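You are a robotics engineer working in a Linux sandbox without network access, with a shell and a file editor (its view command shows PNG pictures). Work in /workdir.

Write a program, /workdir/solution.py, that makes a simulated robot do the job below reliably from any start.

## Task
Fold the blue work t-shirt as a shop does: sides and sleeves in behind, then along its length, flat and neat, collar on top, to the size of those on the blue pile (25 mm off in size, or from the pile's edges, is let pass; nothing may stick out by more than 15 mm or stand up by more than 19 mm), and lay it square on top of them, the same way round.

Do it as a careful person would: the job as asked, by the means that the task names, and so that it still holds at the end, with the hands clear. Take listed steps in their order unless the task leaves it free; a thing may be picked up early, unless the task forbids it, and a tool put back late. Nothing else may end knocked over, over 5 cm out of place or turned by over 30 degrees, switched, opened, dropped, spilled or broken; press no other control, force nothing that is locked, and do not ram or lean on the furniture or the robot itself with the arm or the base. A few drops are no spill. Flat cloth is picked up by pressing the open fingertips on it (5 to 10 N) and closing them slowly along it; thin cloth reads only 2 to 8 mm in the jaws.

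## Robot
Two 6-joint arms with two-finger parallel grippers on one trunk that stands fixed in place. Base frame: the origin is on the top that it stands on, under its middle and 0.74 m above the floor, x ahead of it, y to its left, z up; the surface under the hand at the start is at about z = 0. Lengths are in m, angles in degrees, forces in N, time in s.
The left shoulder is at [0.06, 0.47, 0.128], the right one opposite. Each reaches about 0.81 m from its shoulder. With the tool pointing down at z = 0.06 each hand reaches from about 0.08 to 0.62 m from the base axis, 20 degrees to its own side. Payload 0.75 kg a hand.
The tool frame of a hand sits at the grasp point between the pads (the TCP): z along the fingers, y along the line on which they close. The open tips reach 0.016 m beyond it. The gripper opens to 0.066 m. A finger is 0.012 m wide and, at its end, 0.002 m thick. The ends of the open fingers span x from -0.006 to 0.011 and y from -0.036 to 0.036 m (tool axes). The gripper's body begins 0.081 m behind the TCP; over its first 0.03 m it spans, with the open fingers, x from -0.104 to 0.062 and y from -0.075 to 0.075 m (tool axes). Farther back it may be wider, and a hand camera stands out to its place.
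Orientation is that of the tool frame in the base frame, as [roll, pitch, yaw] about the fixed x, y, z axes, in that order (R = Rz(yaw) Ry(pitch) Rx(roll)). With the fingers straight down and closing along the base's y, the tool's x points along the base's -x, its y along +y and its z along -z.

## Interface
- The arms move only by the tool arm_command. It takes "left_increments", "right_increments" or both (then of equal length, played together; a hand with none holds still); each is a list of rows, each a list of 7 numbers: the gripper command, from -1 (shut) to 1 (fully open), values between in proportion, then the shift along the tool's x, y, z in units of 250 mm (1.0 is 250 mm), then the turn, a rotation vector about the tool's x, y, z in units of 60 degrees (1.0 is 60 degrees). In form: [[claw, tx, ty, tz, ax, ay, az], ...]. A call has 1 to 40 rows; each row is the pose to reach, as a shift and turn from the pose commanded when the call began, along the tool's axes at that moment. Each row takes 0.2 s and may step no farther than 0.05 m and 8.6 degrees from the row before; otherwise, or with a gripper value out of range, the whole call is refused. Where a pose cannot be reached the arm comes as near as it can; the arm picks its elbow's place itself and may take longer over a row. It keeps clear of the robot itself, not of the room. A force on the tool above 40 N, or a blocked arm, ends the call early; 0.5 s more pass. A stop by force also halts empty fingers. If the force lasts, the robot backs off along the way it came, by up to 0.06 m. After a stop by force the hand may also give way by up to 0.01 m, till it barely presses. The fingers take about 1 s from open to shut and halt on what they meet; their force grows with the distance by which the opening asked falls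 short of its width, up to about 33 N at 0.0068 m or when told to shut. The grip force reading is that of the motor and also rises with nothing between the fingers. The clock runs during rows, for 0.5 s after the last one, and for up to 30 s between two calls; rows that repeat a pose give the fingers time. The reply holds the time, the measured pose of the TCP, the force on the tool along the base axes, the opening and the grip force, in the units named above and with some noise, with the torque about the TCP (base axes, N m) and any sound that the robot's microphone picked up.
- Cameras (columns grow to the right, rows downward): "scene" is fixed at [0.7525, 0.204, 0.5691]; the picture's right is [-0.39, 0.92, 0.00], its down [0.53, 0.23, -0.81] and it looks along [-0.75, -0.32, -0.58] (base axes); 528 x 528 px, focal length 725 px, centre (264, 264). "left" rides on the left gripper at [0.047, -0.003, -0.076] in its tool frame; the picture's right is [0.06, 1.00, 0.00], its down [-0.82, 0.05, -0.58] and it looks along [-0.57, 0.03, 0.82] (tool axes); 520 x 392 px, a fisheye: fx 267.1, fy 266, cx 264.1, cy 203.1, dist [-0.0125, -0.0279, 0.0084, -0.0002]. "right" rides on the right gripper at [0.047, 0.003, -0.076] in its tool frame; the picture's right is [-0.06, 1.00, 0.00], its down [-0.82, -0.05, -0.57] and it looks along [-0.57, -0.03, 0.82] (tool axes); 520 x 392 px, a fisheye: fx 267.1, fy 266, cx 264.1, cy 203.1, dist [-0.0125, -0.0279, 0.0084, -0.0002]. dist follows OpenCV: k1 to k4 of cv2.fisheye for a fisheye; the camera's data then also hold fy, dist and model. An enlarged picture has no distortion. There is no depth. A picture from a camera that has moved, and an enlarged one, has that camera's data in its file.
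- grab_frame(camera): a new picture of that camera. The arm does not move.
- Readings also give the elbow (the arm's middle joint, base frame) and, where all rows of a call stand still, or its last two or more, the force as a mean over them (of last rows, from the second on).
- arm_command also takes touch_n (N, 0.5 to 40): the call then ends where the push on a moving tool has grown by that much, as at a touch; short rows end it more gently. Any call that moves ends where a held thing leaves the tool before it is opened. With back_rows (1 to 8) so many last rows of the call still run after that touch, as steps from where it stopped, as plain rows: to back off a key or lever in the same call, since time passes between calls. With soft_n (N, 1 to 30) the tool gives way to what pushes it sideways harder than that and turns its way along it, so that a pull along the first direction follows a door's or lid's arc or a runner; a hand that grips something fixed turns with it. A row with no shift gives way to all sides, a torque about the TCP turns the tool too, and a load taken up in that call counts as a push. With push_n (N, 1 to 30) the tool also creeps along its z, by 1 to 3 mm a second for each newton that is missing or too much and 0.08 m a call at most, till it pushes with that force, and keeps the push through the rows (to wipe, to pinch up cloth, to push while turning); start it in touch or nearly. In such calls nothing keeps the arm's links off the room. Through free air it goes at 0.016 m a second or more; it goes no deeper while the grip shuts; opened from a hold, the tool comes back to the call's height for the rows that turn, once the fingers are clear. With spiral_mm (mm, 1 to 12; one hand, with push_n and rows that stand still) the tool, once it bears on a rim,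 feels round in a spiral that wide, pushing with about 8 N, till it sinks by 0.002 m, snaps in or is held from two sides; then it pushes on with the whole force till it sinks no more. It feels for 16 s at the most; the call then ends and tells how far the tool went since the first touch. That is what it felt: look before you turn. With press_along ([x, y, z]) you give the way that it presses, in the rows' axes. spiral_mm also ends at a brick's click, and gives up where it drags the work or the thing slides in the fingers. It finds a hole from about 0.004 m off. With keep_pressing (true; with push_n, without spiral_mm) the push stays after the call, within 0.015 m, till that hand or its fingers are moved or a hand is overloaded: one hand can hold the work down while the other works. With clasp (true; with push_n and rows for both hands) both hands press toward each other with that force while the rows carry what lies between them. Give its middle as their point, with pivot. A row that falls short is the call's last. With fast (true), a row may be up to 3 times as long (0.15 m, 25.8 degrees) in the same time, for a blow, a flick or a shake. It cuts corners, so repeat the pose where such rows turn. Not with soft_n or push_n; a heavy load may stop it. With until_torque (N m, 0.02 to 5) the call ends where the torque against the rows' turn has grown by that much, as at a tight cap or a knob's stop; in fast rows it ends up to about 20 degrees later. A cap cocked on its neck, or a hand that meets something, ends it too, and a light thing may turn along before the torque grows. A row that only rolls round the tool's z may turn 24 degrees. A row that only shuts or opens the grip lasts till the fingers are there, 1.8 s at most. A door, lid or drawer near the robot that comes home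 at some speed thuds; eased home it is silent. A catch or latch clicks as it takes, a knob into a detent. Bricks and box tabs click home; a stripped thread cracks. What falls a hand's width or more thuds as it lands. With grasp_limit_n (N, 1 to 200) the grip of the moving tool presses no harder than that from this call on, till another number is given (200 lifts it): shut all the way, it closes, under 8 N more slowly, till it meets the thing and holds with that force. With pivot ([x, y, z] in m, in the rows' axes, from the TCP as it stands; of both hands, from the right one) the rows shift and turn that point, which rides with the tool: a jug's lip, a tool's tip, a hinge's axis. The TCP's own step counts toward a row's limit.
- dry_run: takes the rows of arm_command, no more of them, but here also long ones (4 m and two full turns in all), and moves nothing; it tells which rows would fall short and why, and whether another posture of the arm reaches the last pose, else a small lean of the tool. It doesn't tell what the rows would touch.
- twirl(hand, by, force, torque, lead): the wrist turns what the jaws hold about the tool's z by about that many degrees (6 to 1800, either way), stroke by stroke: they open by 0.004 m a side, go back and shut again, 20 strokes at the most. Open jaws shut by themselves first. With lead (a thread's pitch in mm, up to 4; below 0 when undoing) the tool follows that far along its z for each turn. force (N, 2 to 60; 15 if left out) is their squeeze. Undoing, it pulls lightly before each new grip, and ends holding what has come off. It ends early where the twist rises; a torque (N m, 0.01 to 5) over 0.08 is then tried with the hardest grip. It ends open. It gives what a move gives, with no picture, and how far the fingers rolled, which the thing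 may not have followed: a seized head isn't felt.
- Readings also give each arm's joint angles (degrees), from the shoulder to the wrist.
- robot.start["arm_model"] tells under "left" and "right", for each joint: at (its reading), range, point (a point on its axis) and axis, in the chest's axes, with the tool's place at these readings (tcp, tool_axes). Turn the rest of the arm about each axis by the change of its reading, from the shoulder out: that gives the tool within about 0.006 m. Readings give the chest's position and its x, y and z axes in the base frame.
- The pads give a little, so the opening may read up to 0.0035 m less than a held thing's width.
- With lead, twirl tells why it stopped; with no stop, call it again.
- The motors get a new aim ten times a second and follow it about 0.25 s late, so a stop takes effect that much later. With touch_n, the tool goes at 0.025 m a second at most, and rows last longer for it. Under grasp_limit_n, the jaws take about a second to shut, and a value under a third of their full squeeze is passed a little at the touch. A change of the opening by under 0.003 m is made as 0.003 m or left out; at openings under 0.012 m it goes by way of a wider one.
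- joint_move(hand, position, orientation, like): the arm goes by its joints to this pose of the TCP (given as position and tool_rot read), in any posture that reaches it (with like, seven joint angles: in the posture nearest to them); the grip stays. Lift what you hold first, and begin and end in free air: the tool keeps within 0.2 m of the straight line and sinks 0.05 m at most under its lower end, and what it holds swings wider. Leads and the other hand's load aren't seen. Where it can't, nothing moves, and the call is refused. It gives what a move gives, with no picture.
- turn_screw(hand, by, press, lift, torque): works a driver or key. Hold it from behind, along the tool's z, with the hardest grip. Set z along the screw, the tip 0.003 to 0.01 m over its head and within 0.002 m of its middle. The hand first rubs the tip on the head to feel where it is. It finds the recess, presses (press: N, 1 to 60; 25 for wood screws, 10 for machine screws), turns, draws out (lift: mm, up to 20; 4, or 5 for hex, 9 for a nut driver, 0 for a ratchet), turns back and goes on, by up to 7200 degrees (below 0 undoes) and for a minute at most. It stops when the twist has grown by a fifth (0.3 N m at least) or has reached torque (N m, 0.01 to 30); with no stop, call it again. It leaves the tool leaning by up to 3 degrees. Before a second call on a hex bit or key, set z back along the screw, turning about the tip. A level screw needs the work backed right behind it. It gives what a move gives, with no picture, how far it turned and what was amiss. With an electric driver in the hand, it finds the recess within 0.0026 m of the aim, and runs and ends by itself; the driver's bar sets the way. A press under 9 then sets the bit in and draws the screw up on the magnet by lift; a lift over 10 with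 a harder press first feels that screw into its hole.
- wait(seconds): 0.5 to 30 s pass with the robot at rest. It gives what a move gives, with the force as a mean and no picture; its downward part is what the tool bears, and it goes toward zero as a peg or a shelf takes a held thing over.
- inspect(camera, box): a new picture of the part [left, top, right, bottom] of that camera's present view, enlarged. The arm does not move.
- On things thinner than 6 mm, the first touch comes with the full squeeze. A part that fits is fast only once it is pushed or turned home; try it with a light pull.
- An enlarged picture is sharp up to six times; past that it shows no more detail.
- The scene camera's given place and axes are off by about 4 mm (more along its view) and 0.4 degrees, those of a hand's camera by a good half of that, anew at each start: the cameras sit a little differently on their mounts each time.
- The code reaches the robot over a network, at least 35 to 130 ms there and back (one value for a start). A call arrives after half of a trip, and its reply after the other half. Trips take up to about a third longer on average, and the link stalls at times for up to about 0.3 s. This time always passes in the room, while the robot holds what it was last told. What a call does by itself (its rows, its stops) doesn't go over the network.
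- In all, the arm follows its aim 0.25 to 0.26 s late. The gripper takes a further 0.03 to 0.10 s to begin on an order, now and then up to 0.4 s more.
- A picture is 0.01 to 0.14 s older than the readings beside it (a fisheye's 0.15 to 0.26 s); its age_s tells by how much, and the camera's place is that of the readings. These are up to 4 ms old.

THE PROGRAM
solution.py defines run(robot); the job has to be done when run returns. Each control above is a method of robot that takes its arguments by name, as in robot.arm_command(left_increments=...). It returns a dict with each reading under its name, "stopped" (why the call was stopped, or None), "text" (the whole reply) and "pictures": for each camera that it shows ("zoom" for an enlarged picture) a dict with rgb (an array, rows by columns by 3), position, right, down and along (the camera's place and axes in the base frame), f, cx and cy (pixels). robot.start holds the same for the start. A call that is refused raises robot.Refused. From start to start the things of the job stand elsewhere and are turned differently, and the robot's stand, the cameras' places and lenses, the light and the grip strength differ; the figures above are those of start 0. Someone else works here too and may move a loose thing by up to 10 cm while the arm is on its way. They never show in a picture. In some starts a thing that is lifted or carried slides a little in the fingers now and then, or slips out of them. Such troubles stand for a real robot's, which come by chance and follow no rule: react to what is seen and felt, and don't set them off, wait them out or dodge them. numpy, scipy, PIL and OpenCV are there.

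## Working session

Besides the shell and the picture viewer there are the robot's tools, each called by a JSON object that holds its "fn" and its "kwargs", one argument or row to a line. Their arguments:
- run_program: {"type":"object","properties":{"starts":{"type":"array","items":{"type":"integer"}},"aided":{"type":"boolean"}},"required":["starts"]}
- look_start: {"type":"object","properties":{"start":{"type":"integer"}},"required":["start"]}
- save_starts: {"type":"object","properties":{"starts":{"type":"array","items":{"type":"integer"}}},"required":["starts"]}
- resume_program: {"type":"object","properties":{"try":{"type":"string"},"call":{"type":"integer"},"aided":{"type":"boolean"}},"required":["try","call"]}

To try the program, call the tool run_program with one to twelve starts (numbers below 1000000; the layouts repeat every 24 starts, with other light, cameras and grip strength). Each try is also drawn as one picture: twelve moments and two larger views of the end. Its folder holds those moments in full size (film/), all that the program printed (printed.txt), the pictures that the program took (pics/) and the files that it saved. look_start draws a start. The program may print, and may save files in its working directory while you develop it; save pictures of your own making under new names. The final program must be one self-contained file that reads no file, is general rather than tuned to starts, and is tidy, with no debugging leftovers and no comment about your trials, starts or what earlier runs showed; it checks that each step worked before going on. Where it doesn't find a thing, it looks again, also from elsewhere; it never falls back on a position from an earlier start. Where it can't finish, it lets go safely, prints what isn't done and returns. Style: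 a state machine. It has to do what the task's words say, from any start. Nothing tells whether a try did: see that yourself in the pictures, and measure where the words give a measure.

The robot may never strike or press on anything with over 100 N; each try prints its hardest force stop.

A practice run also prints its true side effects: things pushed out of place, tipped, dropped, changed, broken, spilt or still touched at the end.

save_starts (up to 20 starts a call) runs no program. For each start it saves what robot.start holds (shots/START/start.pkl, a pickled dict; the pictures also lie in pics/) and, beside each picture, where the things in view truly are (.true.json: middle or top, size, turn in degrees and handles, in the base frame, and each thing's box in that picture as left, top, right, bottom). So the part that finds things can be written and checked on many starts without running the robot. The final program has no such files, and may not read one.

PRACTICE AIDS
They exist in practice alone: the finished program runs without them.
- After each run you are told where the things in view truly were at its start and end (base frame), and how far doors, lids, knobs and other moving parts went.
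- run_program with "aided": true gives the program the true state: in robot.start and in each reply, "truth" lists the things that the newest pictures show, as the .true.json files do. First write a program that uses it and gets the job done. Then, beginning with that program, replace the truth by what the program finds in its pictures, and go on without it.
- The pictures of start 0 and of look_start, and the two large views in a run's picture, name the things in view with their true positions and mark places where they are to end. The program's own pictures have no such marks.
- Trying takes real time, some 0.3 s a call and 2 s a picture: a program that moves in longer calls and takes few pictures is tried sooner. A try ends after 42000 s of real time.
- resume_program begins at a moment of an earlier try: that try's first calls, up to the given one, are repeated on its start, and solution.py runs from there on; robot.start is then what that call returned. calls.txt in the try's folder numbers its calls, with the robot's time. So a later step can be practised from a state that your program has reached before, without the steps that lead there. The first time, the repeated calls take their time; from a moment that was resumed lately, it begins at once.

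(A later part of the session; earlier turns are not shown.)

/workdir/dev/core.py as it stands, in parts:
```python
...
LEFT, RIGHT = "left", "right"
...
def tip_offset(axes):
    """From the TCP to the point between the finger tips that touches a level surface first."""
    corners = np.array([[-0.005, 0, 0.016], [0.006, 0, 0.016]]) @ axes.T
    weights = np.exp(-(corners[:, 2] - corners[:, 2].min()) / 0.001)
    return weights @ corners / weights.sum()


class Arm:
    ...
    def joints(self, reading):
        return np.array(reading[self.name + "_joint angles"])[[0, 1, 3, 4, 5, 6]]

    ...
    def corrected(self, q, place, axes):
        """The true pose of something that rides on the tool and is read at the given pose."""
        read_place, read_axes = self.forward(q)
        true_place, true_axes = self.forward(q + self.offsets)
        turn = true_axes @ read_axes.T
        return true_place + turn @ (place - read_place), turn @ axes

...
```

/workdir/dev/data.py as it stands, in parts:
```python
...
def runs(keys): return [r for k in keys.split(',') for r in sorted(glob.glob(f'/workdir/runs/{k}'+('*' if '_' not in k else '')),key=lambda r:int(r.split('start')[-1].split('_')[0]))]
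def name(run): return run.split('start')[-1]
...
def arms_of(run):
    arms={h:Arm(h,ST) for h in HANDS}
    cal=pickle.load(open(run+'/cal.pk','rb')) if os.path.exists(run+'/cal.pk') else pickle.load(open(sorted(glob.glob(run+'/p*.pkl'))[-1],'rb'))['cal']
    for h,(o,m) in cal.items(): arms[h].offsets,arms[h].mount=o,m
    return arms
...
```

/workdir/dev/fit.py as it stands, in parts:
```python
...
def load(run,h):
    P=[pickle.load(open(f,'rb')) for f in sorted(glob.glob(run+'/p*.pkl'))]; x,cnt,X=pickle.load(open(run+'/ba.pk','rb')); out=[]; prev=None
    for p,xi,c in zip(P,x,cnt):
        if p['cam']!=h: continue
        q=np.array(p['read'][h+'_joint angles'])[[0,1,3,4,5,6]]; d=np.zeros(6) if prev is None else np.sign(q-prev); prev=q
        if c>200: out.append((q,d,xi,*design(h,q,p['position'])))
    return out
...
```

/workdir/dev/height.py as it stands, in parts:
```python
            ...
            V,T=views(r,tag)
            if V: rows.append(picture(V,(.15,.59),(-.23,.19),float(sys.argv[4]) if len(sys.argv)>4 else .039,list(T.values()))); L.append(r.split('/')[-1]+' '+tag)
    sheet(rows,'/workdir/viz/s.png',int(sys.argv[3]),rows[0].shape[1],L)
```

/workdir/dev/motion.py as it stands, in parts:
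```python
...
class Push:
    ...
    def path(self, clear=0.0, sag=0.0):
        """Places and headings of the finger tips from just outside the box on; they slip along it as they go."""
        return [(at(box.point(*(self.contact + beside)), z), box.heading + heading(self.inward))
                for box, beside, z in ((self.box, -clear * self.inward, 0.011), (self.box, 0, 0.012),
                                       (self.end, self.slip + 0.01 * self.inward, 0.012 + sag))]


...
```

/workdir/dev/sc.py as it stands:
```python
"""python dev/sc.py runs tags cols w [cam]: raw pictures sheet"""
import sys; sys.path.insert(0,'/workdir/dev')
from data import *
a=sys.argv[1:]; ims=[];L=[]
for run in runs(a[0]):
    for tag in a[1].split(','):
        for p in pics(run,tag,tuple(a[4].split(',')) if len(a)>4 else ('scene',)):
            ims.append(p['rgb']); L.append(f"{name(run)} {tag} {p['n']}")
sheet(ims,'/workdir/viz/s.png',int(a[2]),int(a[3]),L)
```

View /workdir/viz/s.png

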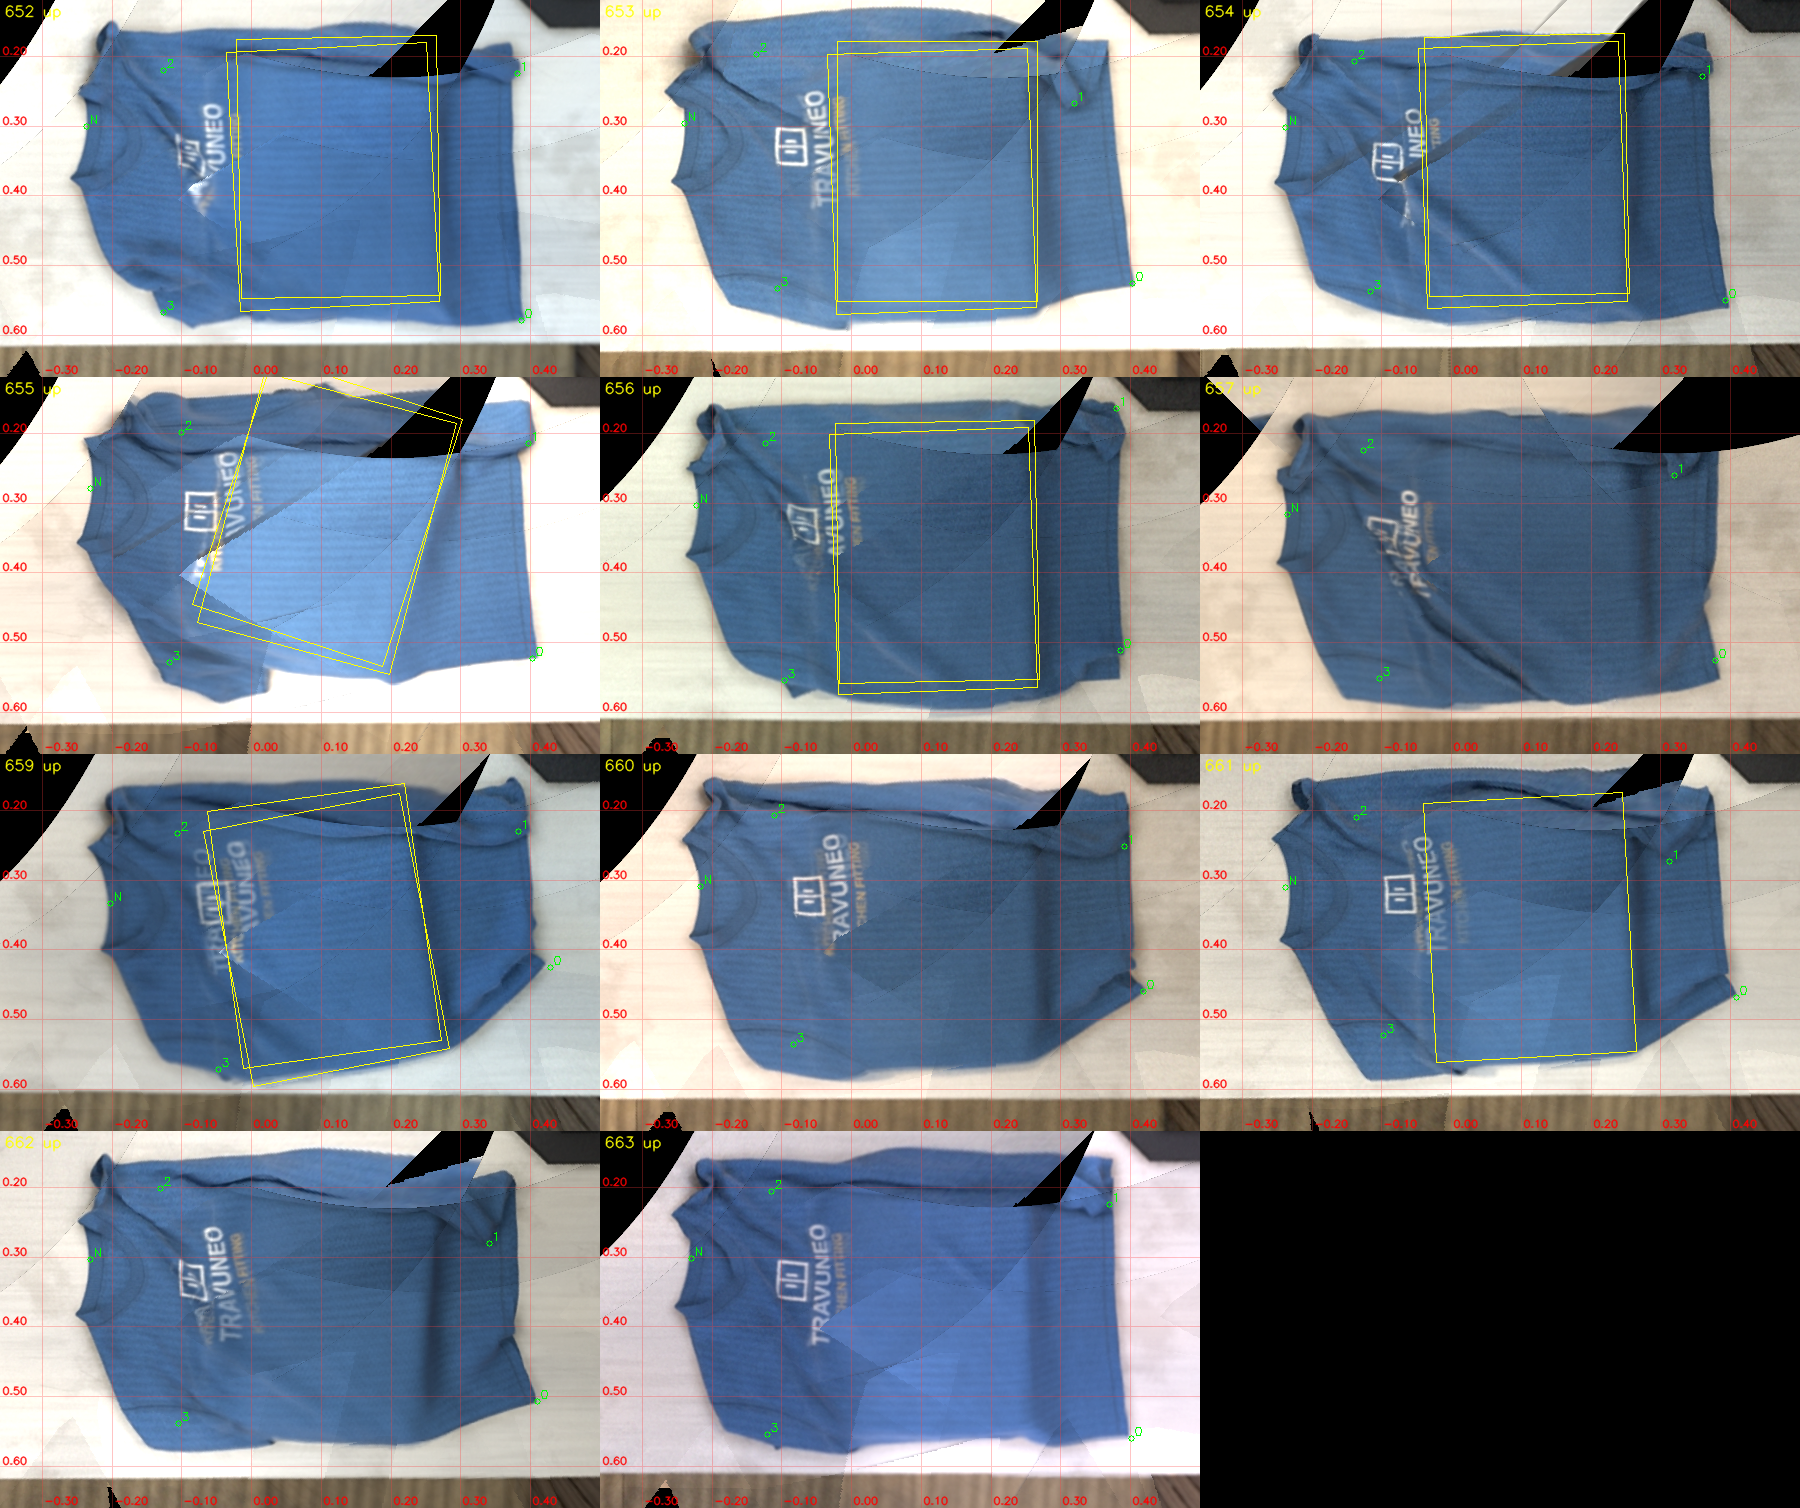

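```bash
cd /workdir && cat > dev/hem.py <<'E'
import sys,re; sys.path.insert(0,'/workdir/dev')
from data import *
for key in sys.argv[1:]:
  for run in runs(key):
    try: H=pickle.load(open(run+'/hist.pkl','rb')); arms=arms_of(run)
    except Exception: continue
    L=open(run+'/log.txt').read()
    def own(tag):
        m=re.search(r'truth %s own (.*) N (.*) open'%tag,L); return np.array(eval(m[1])+[eval(m[2])]) if m else np.full((5,3),np.nan)
    def tip(r,h):
        a=arms[h]; p,A=a.corrected(a.joints(r),np.array(r[h+'_position']),Rotation.from_euler('xyz',r[h+'_tool_rot'],degrees=True).as_matrix()); return p+tip_offset(A)
    S=[r for n,t,r in H if t=='spread' and r['left_gripper_width']<.015]; G=[r for n,t,r in H if t=='side']
    if not S or not G: continue
    u=own('up'); f=own('foldsides'); h=own('hang2'); mm=lambda v:np.round(v*1e3).astype(int)
    print(key,name(run),'tip',mm(tip(S[-1],LEFT)),'H1-tip',mm(u[1]-tip(S[-1],LEFT)),'H0',mm(u[0]),'N',mm(u[4]),'sl',mm(u[3]),'-> H0',mm(f[0])[:2],'| hang2 H0-tip',mm(h[0]-tip(G[-1],LEFT)),'H1z',mm(h[1]-tip(G[-1],LEFT))[2])
E
python dev/hem.py 031 033 034 035
```

```text
031 606 tip [552 227 557] H1-tip [-5 -9 -7] H0 [601 222 106] N [ 567 -398  384] sl [ 562 -306   12] -> H0 [547 225] | hang2 H0-tip [  6  19 -69] H1z -359
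031 608 tip [550 250 558] H1-tip [-4  6  7] H0 [606 280 145] N [ 572 -354  391] sl [ 574 -250   21] -> H0 [515 272] | hang2 H0-tip [ 26  21 -62] H1z -372
031 614 tip [549 254 552] H1-tip [-1  1 -3] H0 [613 269 129] N [ 552 -356  384] sl [ 564 -253   16] -> H0 [519 269] | hang2 H0-tip [ 13  24 -48] H1z -355
031 615 tip [552 240 556] H1-tip [ 1 -3 -3] H0 [614 256 123] N [ 581 -365  392] sl [ 572 -276   18] -> H0 [531 256] | hang2 H0-tip [ 16  19 -69] H1z -375
031 616 tip [552 229 555] H1-tip [ 6  2 -2] H0 [601 222 107] N [ 582 -384  385] sl [ 562 -300   11] -> H0 [555 212] | hang2 H0-tip [  8  15 -50] H1z -357
031 617 tip [551 245 553] H1-tip [-4  4  5] H0 [602 282 154] N [ 583 -363  383] sl [ 585 -246   17] -> H0 [479 277] | hang2 H0-tip [ 22  22 -74] H1z -326
031 618 tip [548 261 557] H1-tip [-5 11 13] H0 [619 281 149] N [ 571 -355  383] sl [ 598 -241   18] -> H0 [471 274] | hang2 H0-tip [ 38  16 -99] H1z -307
031 619 tip [553 258 559] H1-tip [5 2 8] H0 [585 246 101] N [ 562 -371  394] sl [ 532 -294   19] -> H0 [579 240] | hang2 H0-tip [  5  16 -60] H1z -342
031 620 tip [551 249 555] H1-tip [-1 -2 13] H0 [623 250 121] N [ 556 -375  389] sl [ 556 -280   18] -> H0 [541 253] | hang2 H0-tip [ 13  15 -59] H1z -375
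031 621 tip [550 254 556] H1-tip [-5  9  3] H0 [597 267 112] N [ 569 -358  386] sl [ 553 -258   15] -> H0 [540 263] | hang2 H0-tip [ 10  25 -56] H1z -362
031 622 tip [550 255 557] H1-tip [15  2 13] H0 [606 277 146] N [ 582 -361  395] sl [ 588 -263   23] -> H0 [485 257] | hang2 H0-tip [ 32  19 -81] H1z -334
031 623 tip [551 258 558] H1-tip [ -7   8 -10] H0 [607 238  96] N [ 579 -366  385] sl [ 556 -289   10] -> H0 [561 246] | hang2 H0-tip [ 23  20 -66] H1z -366
033 624 tip [550 235 555] H1-tip [ -7  18 -25] H0 [601 205  70] N [ 556 -396  394] sl [ 557 -329   19] -> H0 [575 220] | hang2 H0-tip [ 18  19 -59] H1z -357
033 625 tip [552 242 557] H1-tip [18  7  0] H0 [600 295 160] N [ 563 -355  382] sl [ 568 -234   17] -> H0 [437 260] | hang2 H0-tip [  32   14 -105] H1z -311
033 626 tip [547 240 558] H1-tip [-5  1 15] H0 [612 255 141] N [ 561 -369  391] sl [ 563 -269   20] -> H0 [500 257] | hang2 H0-tip [ 27  21 -60] H1z -341
033 627 tip [549 265 555] H1-tip [ 0 12 15] H0 [603 259 103] N [ 556 -361  387] sl [ 548 -270   17] -> H0 [560 261] | hang2 H0-tip [  4  17 -59] H1z -347
033 628 tip [550 259 557] H1-tip [-12   6  -6] H0 [599 239 110] N [ 576 -361  390] sl [ 560 -278   15] -> H0 [550 240] | hang2 H0-tip [ 11  14 -44] H1z -362
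033 629 tip [550 245 555] H1-tip [-5 -2 12] H0 [597 238 106] N [ 562 -383  384] sl [ 553 -290   12] -> H0 [545 229] | hang2 H0-tip [  7  13 -59] H1z -364
033 631 tip [551 202 552] H1-tip [ 0 -7  5] H0 [604 219 168] N [ 538 -411  397] sl [ 539 -294   31] -> H0 [461 226] | hang2 H0-tip [ 19  13 -92] H1z -330
033 633 tip [550 264 555] H1-tip [10 -7  0] H0 [630 241 117] N [ 556 -364  394] sl [ 552 -278   21] -> H0 [570 243] | hang2 H0-tip [ 15  16 -53] H1z -337
033 634 tip [551 238 555] H1-tip [-14   8  -3] H0 [606 231 108] N [ 553 -385  388] sl [ 551 -289   17] -> H0 [558 232] | hang2 H0-tip [ 12  16 -48] H1z -350
033 635 tip [551 236 551] H1-tip [24 26 12] H0 [630 291 179] N [ 574 -344  389] sl [ 563 -229   22] -> H0 [467 298] | hang2 H0-tip [ 35  27 -55] H1z -360
033 636 tip [550 265 557] H1-tip [24 -4 31] H0 [598 295 155] N [ 588 -348  385] sl [ 589 -236   17] -> H0 [471 278] | hang2 H0-tip [ 26  13 -93] H1z -327
033 637 tip [553 237 552] H1-tip [-11  11  38] H0 [626 250 161] N [ 549 -370  396] sl [ 555 -264   27] -> H0 [499 259] | hang2 H0-tip [ 20  16 -72] H1z -354
034 640 tip [551 261 560] H1-tip [-8  4 -5] H0 [648 298 176] N [ 558 -329  380] sl [ 550 -213   15] -> H0 [465 314] | hang2 H0-tip [ 29  17 -60] H1z -351
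034 641 tip [551 266 553] H1-tip [ 2  2 37] H0 [609 282 137] N [ 565 -353  386] sl [ 578 -249   17] -> H0 [511 281] | hang2 H0-tip [ 26  19 -80] H1z -360
034 642 tip [554 238 557] H1-tip [ 2  5 13] H0 [622 235 120] N [ 554 -383  389] sl [ 574 -285   19] -> H0 [546 231] | hang2 H0-tip [ 19  23 -70] H1z -350
034 643 tip [547 223 555] H1-tip [-11   5  -9] H0 [602 231 113] N [ 575 -388  397] sl [ 569 -303   21] -> H0 [550 230] | hang2 H0-tip [ 19   9 -62] H1z -363
034 644 tip [550 257 554] H1-tip [ 4  1 12] H0 [592 245 109] N [ 553 -375  388] sl [ 539 -287   16] -> H0 [555 241] | hang2 H0-tip [  5  16 -59] H1z -338
034 645 tip [550 240 560] H1-tip [ -2   9 -18] H0 [608 240  93] N [ 573 -372  393] sl [ 561 -296   17] -> H0 [565 236] | hang2 H0-tip [ 31  19 -50] H1z -371
034 646 tip [550 256 554] H1-tip [-1  8 -8] H0 [619 298 166] N [ 571 -338  396] sl [ 582 -238   24] -> H0 [469 283] | hang2 H0-tip [  21   14 -102] H1z -320
034 648 tip [552 252 556] H1-tip [-14  21 -39] H0 [600 322 225] N [ 565 -336  397] sl [ 578 -198   37] -> H0 [385 276] | hang2 H0-tip [  25   17 -107] H1z -322
034 649 tip [553 239 557] H1-tip [-7  8  3] H0 [595 261 116] N [ 592 -374  378] sl [ 573 -274   11] -> H0 [517 247] | hang2 H0-tip [ 15  16 -71] H1z -335
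034 650 tip [549 245 556] H1-tip [ 2 -3  8] H0 [616 257 129] N [ 545 -367  390] sl [ 549 -262   21] -> H0 [514 263] | hang2 H0-tip [ 24  14 -62] H1z -373
034 651 tip [552 265 553] H1-tip [-9  5  5] H0 [619 269 110] N [ 565 -355  387] sl [ 564 -260   15] -> H0 [545 275] | hang2 H0-tip [ 17  20 -60] H1z -366
035 652 tip [552 392 555] H1-tip [ 0 -1 -8] H0 [612 389 100] N [ 590 -224  384] sl [ 576 -144   13] -> H0 [578 387] | hang2 H0-tip [ 21  13 -55] H1z -365
035 653 tip [552 390 557] H1-tip [-12   2  17] H0 [600 412 137] N [ 582 -221  381] sl [ 575 -121   10] -> H0 [525 402] | hang2 H0-tip [ 20  19 -47] H1z -370
035 654 tip [554 393 557] H1-tip [ 0 -8 17] H0 [613 389 126] N [ 562 -233  382] sl [ 550 -128   14] -> H0 [550 392] | hang2 H0-tip [ 10  14 -56] H1z -342
035 655 tip [553 384 555] H1-tip [-4 -6 -6] H0 [592 394 112] N [ 552 -228  386] sl [ 542 -129   16] -> H0 [523 403] | hang2 H0-tip [ 23  13 -60] H1z -365
035 656 tip [554 397 560] H1-tip [-21   6 -32] H0 [570 394 147] N [ 584 -205  384] sl [ 595 -105   14] -> H0 [511 386] | hang2 H0-tip [ 23  14 -61] H1z -334
035 657 tip [553 394 557] H1-tip [11  5  0] H0 [615 386 128] N [ 597 -213  385] sl [ 592 -121   13] -> H0 [525 378] | hang2 H0-tip [  9   9 -51] H1z -332
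035 659 tip [553 394 557] H1-tip [26 19  9] H0 [573 457 173] N [ 595 -185  382] sl [596 -67  16] -> H0 [425 428] | hang2 H0-tip [ 19  18 -37] H1z -308
035 660 tip [555 394 557] H1-tip [18 14  7] H0 [613 431 149] N [ 588 -198  389] sl [ 591 -102   17] -> H0 [460 419] | hang2 H0-tip [ 13  18 -51] H1z -309
035 661 tip [553 389 556] H1-tip [18  3 32] H0 [620 415 162] N [ 578 -223  387] sl [ 581 -110   19] -> H0 [468 408] | hang2 H0-tip [  12  -21 -117] H1z -335
035 662 tip [553 392 557] H1-tip [ 7  3 23] H0 [608 413 141] N [ 570 -228  382] sl [ 577 -119   15] -> H0 [507 410] | hang2 H0-tip [ 28  23 -60] H1z -340
035 663 tip [553 391 558] H1-tip [2 0 3] H0 [608 389 105] N [ 575 -224  385] sl [ 565 -135   12] -> H0 [560 401] | hang2 H0-tip [ 17  24 -56] H1z -354
```

```bash
cd /workdir && python dev/sc.py 035 up 4 450
```

```text
(no output)
```

View /workdir/viz/s.png

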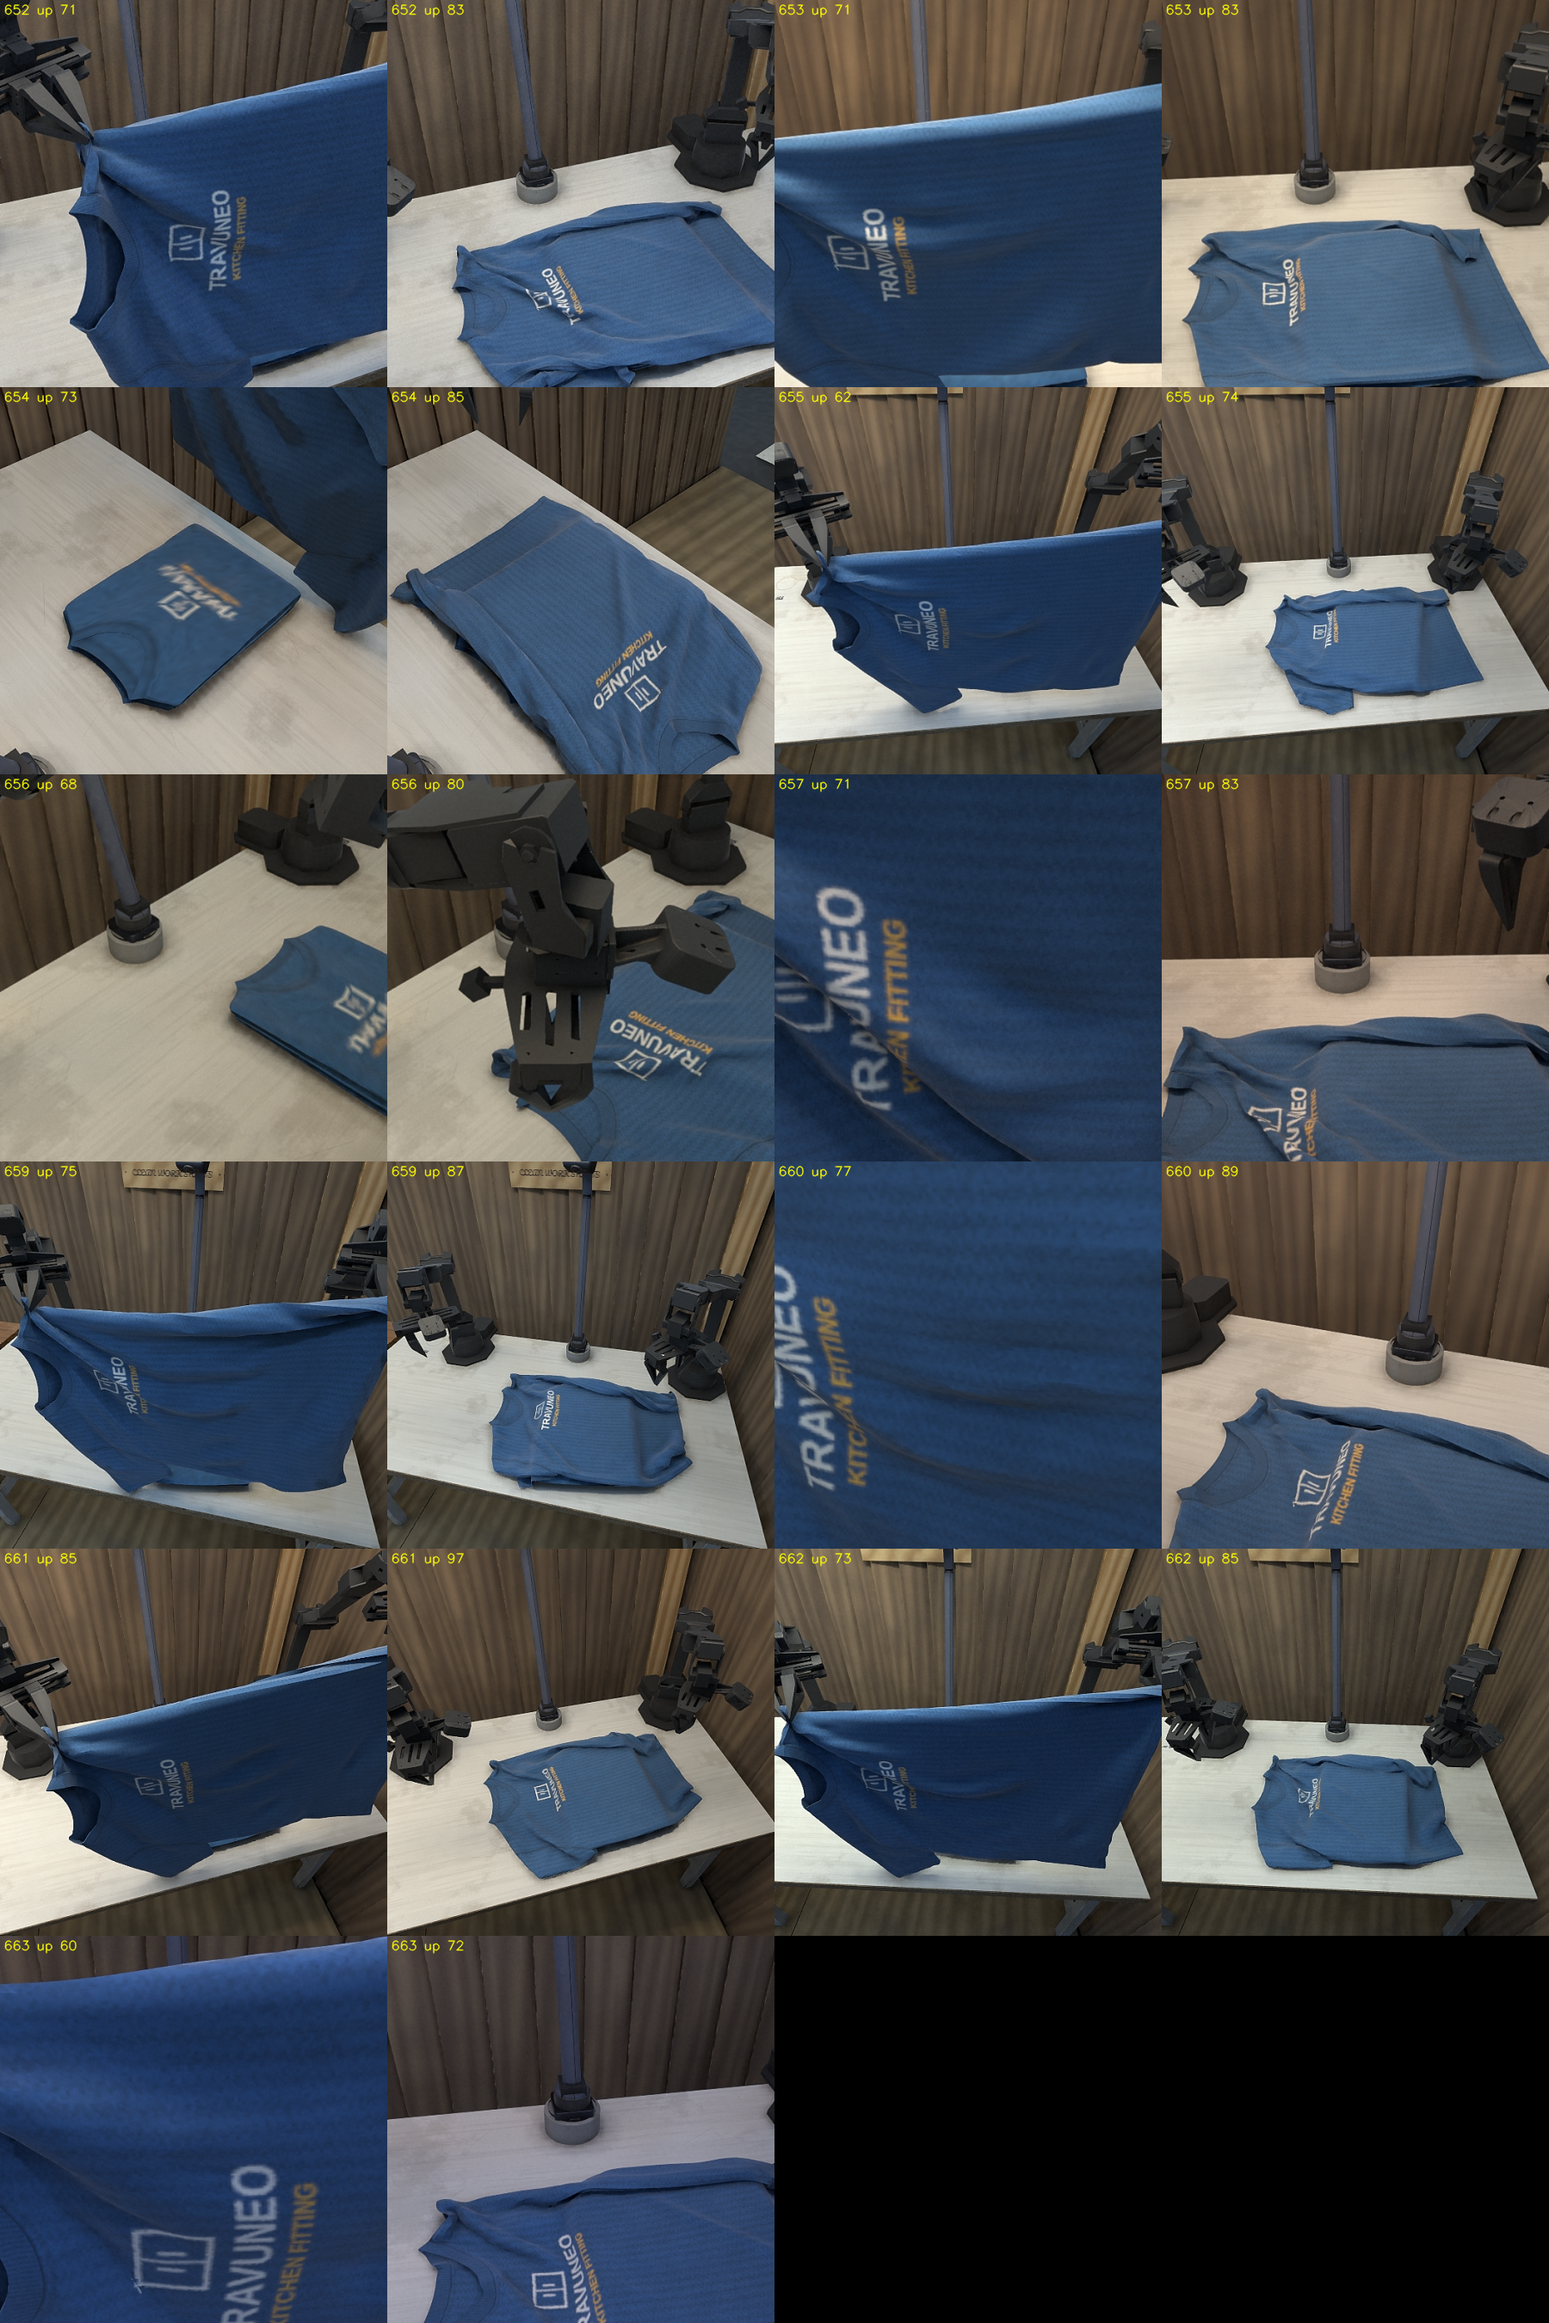

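```bash
cd /workdir && sed -i 's/(.15,.59),(-.23,.19)/(.15,.59),(-.09,.33)/' dev/height.py && python dev/height.py 035_start653,035_start654,035_start660,035_start663 sweep 2; python - <<'E'
import pickle,numpy as np
W=pickle.load(open('/workdir/dev/worlds.pk','rb'))
print([(k,np.round(v[0]['centre'],2).tolist(),round(v[0]['heading'])) for k,v in sorted(W.items())])
E
python dev/pushes.py 035 | cut -c1-170
```

```text
height pct [0.002 0.014 0.02  0.022 0.026 0.036] conf 0.44356903
height pct [0.004 0.012 0.018 0.022 0.032 0.048] conf 0.39992514
height pct [0.    0.01  0.016 0.02  0.042 0.05 ] conf 0.32712865
height pct [0.004 0.01  0.016 0.018 0.026 0.042] conf 0.42449516
[(0, [0.39, 0.42], -2), (1, [0.37, 0.45], -1), (2, [0.35, 0.25], 13), (3, [0.36, 0.29], 12), (4, [0.38, 0.57], 5), (5, [0.38, 0.6], 6), (6, [0.37, 0.46], 9), (7, [0.3, 0.24], -8), (8, [0.42, 0.38], -5), (9, [0.37, 0.54], 1), (10, [0.39, 0.45], 1), (11, [0.37, 0.31], -19), (12, [0.39, 0.53], -4), (13, [0.37, 0.33], -10), (14, [0.33, 0.23], -5), (17, [0.36, 0.29], -5), (19, [0.36, 0.41], -11), (21, [0.4, 0.55], 7), (22, [0.35, 0.53], -1), (23, [0.34, 0.21], -9)]
-1 16 dir = c, planned, heading [ 0.024  0.732 -0.37 ] 1.7498612867066685
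   end head = c, planned dir, start, meas, plan [ 3.261  0.016  1.364 -1.696  1.398] 1.687783377367171
1 15 dir = c, planned, heading [-1.4    1.068  0.133] 1.7969821730545226
   end head = c, planned dir, start, meas, plan [-2.718  0.068  0.129 -0.358  1.239] 1.965911295544429
```

View /workdir/viz/s.png

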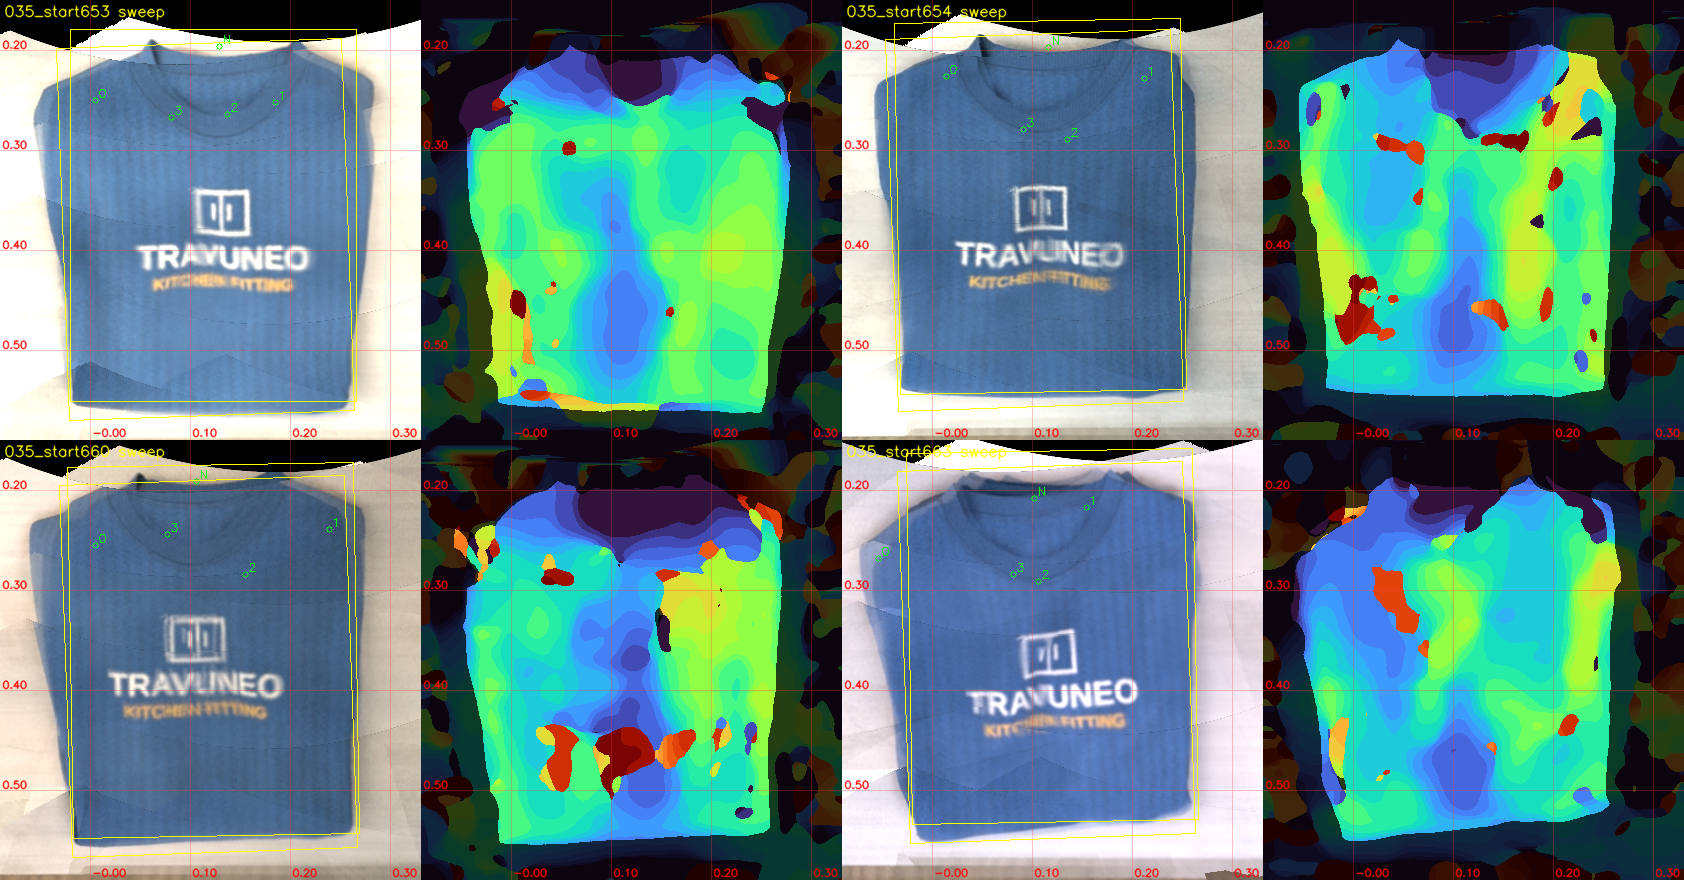

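```bash
cd /workdir && cat dev/pushes.py && cat > /tmp/pf.py <<'E'
import sys,re; sys.path.insert(0,'/workdir/dev')
from data import *
R=[]
for run in runs('031,033,034,035'):
    L=open(run+'/log.txt').read().split('\n'); ev=[]
    for l in L:
        f=[float(x) for x in re.findall(r'-?\d+\.?\d*',l)]
        if l.startswith('## push'): ev.append(('push',f))
        if l.startswith('## plan'): ev.append(('plan',f))
        if l.startswith('   slabs') and len(f)==8: ev.append(('slab',f))
    for i,(k,f) in enumerate(ev):
        if k=='push' and ev[i+1][0]=='slab' and ev[i+2][0]=='plan':
            nx=[e for e in ev[i+3:i+5] if e[0]=='slab']
            if not nx: continue
            a,p,b=ev[i+1][1],ev[i+2][1],nx[0][1]
            R.append((np.sign(p[1]-f[1]),np.hypot(p[0]-f[0],p[1]-f[1]),p[2]-f[2],(b[3]+b[7]-a[3]-a[7])/2,f[2],np.degrees(np.arctan2(p[0]-f[0],abs(p[1]-f[1]))),int(name(run)),np.hypot(b[0]-a[0],b[1]-a[1])))
R=np.array(R)
for s in(-1,1):
    for r in sorted(R[(R[:,0]==s)&((abs(R[:,2])>5)|(abs(R[:,3]-R[:,2])>4))].tolist(),key=lambda r:r[1]): print('%d len %.2f plan %5.1f got %5.1f start %5.1f dir %5.1f  %d  %.2f'%tuple(r))
E
python /tmp/pf.py
```

```text
import sys,re; sys.path.insert(0,'/workdir/dev')
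from data import *
num=lambda s:[float(x) for x in re.findall(r'-?\d+\.?\d*(?:e-?\d+)?',s)]
R=[]
for run in runs(sys.argv[1]):
    ev=[]
    for l in open(run+'/log.txt'):
        if l.startswith('## push'): ev.append(('push',num(l)))
        elif l.startswith('## plan'): ev.append(('plan',num(l)))
        elif l.startswith('   slabs'): ev.append(('slabs',num(l)))
    for i,(k,v) in enumerate(ev):
        if k=='push' and len(ev)>i+3 and ev[i+1][0]=='slabs' and len(ev[i+1][1])==8:
            a=ev[i+1][1]; plan=ev[i+2][1]; b=[x[1] for x in ev[i+3:] if x[0]=='slabs']
            if not b or len(b[0])<8: continue
            b=b[0]; d=np.subtract(b[4:6],a[4:6]); p=np.subtract(plan[:2],v[:2]); s=np.sign(p[1])
            if norm(d)<.1: continue
            ang=lambda d:heading(d*s)-90
            R.append((s,ang(d),ang(p),(a[7]+b[7])/2-90,a[7]-90,b[7]-90,v[2],plan[2]))
            if len(sys.argv)>2: print(name(run),'%+d len %.2f dir %5.1f planned %5.1f | low head %3d -> %3d top %3d -> %3d| meas %5.1f plan %5.1f  meas err xy'%(s,norm(d),ang(d),ang(p),a[7]-90,b[7]-90,a[3]-90,b[3]-90,v[2],plan[2]),np.subtract(v[:2],a[:2]))
R=np.array(R)
for s in(-1,1):
    r=R[R[:,0]==s]; X=np.c_[np.ones(len(r)),r[:,2],r[:,3]]; c=np.linalg.lstsq(X,r[:,1],rcond=None)[0]; print(s,len(r),'dir = c, planned, heading',c,(r[:,1]-X@c).std())
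    X=np.c_[np.ones(len(r)),r[:,2],r[:,4],r[:,6],r[:,7]]; c=np.linalg.lstsq(X,r[:,5],rcond=None)[0]; print('   end head = c, planned dir, start, meas, plan',c,(r[:,5]-X@c).std())
-1 len 0.03 plan   5.4 got   6.0 start  -5.4 dir -30.6  622  0.02
-1 len 0.03 plan   8.4 got   4.5 start  -8.4 dir -33.1  622  0.01
-1 len 0.03 plan   7.2 got  11.5 start  -9.2 dir -34.2  655  0.04
-1 len 0.03 plan  -1.0 got  -5.5 start   1.2 dir -22.8  616  0.04
-1 len 0.04 plan -11.7 got -12.0 start  11.6 dir  35.7  631  0.04
-1 len 0.05 plan  -2.8 got -11.0 start  10.9 dir -14.3  635  0.06
-1 len 0.12 plan  -5.1 got  -4.5 start  -8.0 dir  14.5  631  0.13
-1 len 0.12 plan  -6.6 got  -6.5 start  -8.1 dir  16.9  655  0.13
-1 len 0.14 plan  12.7 got  24.5 start -14.2 dir  10.8  631  0.14
-1 len 0.19 plan  19.1 got  32.0 start -20.0 dir   0.0  659  0.18
-1 len 0.21 plan  10.5 got  13.5 start -10.5 dir   0.0  661  0.21
-1 len 0.23 plan  12.5 got  12.0 start -12.2 dir   6.7  623  0.23
-1 len 0.24 plan   9.2 got  14.0 start  -8.3 dir   7.1  647  0.24
-1 len 0.25 plan  -2.4 got   3.0 start   2.3 dir  -0.7  636  0.24
-1 len 0.27 plan  -5.0 got  -3.0 start   3.5 dir   0.0  645  0.28
-1 len 0.27 plan  -1.9 got   3.5 start   1.0 dir   0.0  633  0.26
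-1 len 0.28 plan -13.0 got -11.5 start  12.2 dir   2.9  626  0.28
-1 len 0.28 plan -13.7 got -13.0 start  12.2 dir   3.3  650  0.28
-1 len 0.29 plan  -5.2 got  -2.0 start   3.7 dir   0.0  628  0.28
-1 len 0.30 plan  -6.2 got  -4.0 start   6.7 dir   1.3  653  0.31
-1 len 0.30 plan   6.2 got   8.5 start  -5.3 dir   0.0  617  0.30
-1 len 0.30 plan -11.1 got  -9.5 start  11.6 dir   0.0  627  0.31
-1 len 0.30 plan  20.6 got  31.5 start -20.2 dir   0.0  635  0.30
-1 len 0.30 plan   8.8 got  11.0 start -10.4 dir   0.0  637  0.31
-1 len 0.30 plan   6.1 got   9.0 start  -5.4 dir   0.0  641  0.30
-1 len 0.30 plan -10.8 got  -8.5 start  11.6 dir   0.0  651  0.31
-1 len 0.30 plan  12.0 got  14.5 start -10.4 dir   0.2  619  0.30
-1 len 0.30 plan   8.9 got  11.0 start -10.3 dir   0.2  643  0.31
-1 len 0.30 plan   5.2 got   6.5 start  -4.2 dir  -0.4  636  0.31
-1 len 0.30 plan  -5.8 got  -4.5 start   6.4 dir   0.6  629  0.31
-1 len 0.30 plan  -8.0 got  -7.5 start   7.3 dir   1.0  606  0.30
-1 len 0.30 plan  -5.8 got  -3.0 start   7.1 dir  -1.3  645  0.31
-1 len 0.30 plan  -5.3 got  -4.5 start   7.0 dir  -1.5  621  0.30
-1 len 0.30 plan -10.0 got  -9.0 start   8.8 dir   8.4  640  0.30
-1 len 0.30 plan  -7.4 got  -6.5 start   7.6 dir   3.1  654  0.31
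-1 len 0.30 plan  -8.5 got  -8.0 start   8.8 dir   7.5  616  0.29
1 len 0.03 plan  -5.0 got  -5.5 start   4.9 dir -30.7  622  0.02
1 len 0.03 plan   1.4 got   7.5 start  -5.7 dir -19.0  614  0.02
1 len 0.05 plan  -6.5 got  -6.5 start   0.4 dir -25.0  623  0.03
1 len 0.07 plan   5.2 got   1.0 start  -8.7 dir   0.8  656  0.09
1 len 0.07 plan   3.8 got  12.0 start  -4.9 dir -20.2  615  0.08
1 len 0.12 plan   6.6 got   7.5 start  -7.4 dir -13.6  620  0.13
1 len 0.12 plan   8.6 got  16.0 start  -5.3 dir -16.0  662  0.12
1 len 0.12 plan   6.0 got   5.5 start -17.3 dir  -7.7  655  0.12
1 len 0.15 plan   4.0 got  -1.0 start  -2.2 dir  -1.9  654  0.17
1 len 0.18 plan   0.0 got  -7.0 start   0.9 dir   1.6  660  0.19
1 len 0.18 plan  -0.4 got  -8.5 start   0.8 dir   3.8  663  0.19
1 len 0.20 plan   8.0 got  -1.0 start  -7.9 dir  -9.9  622  0.20
1 len 0.20 plan -10.2 got -18.0 start   7.8 dir  -4.3  659  0.21
1 len 0.22 plan  -8.7 got -18.0 start   3.6 dir  -7.2  623  0.22
1 len 0.23 plan   6.4 got   4.5 start  -4.9 dir  -1.5  660  0.22
1 len 0.23 plan   4.3 got   0.0 start  -0.1 dir  -5.9  633  0.26
1 len 0.25 plan  -8.5 got -15.0 start   2.7 dir -10.2  614  0.25
1 len 0.30 plan  -6.8 got -12.0 start   3.4 dir   1.5  608  0.29
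1 len 0.30 plan   5.1 got   5.0 start   1.3 dir  -7.3  631  0.30
1 len 0.30 plan  -5.9 got  -9.0 start   0.4 dir   0.2  619  0.30
1 len 0.30 plan  -6.5 got  -8.5 start   1.2 dir  -1.1  617  0.30
1 len 0.30 plan   4.1 got  -1.5 start   1.1 dir  -3.1  633  0.31
```

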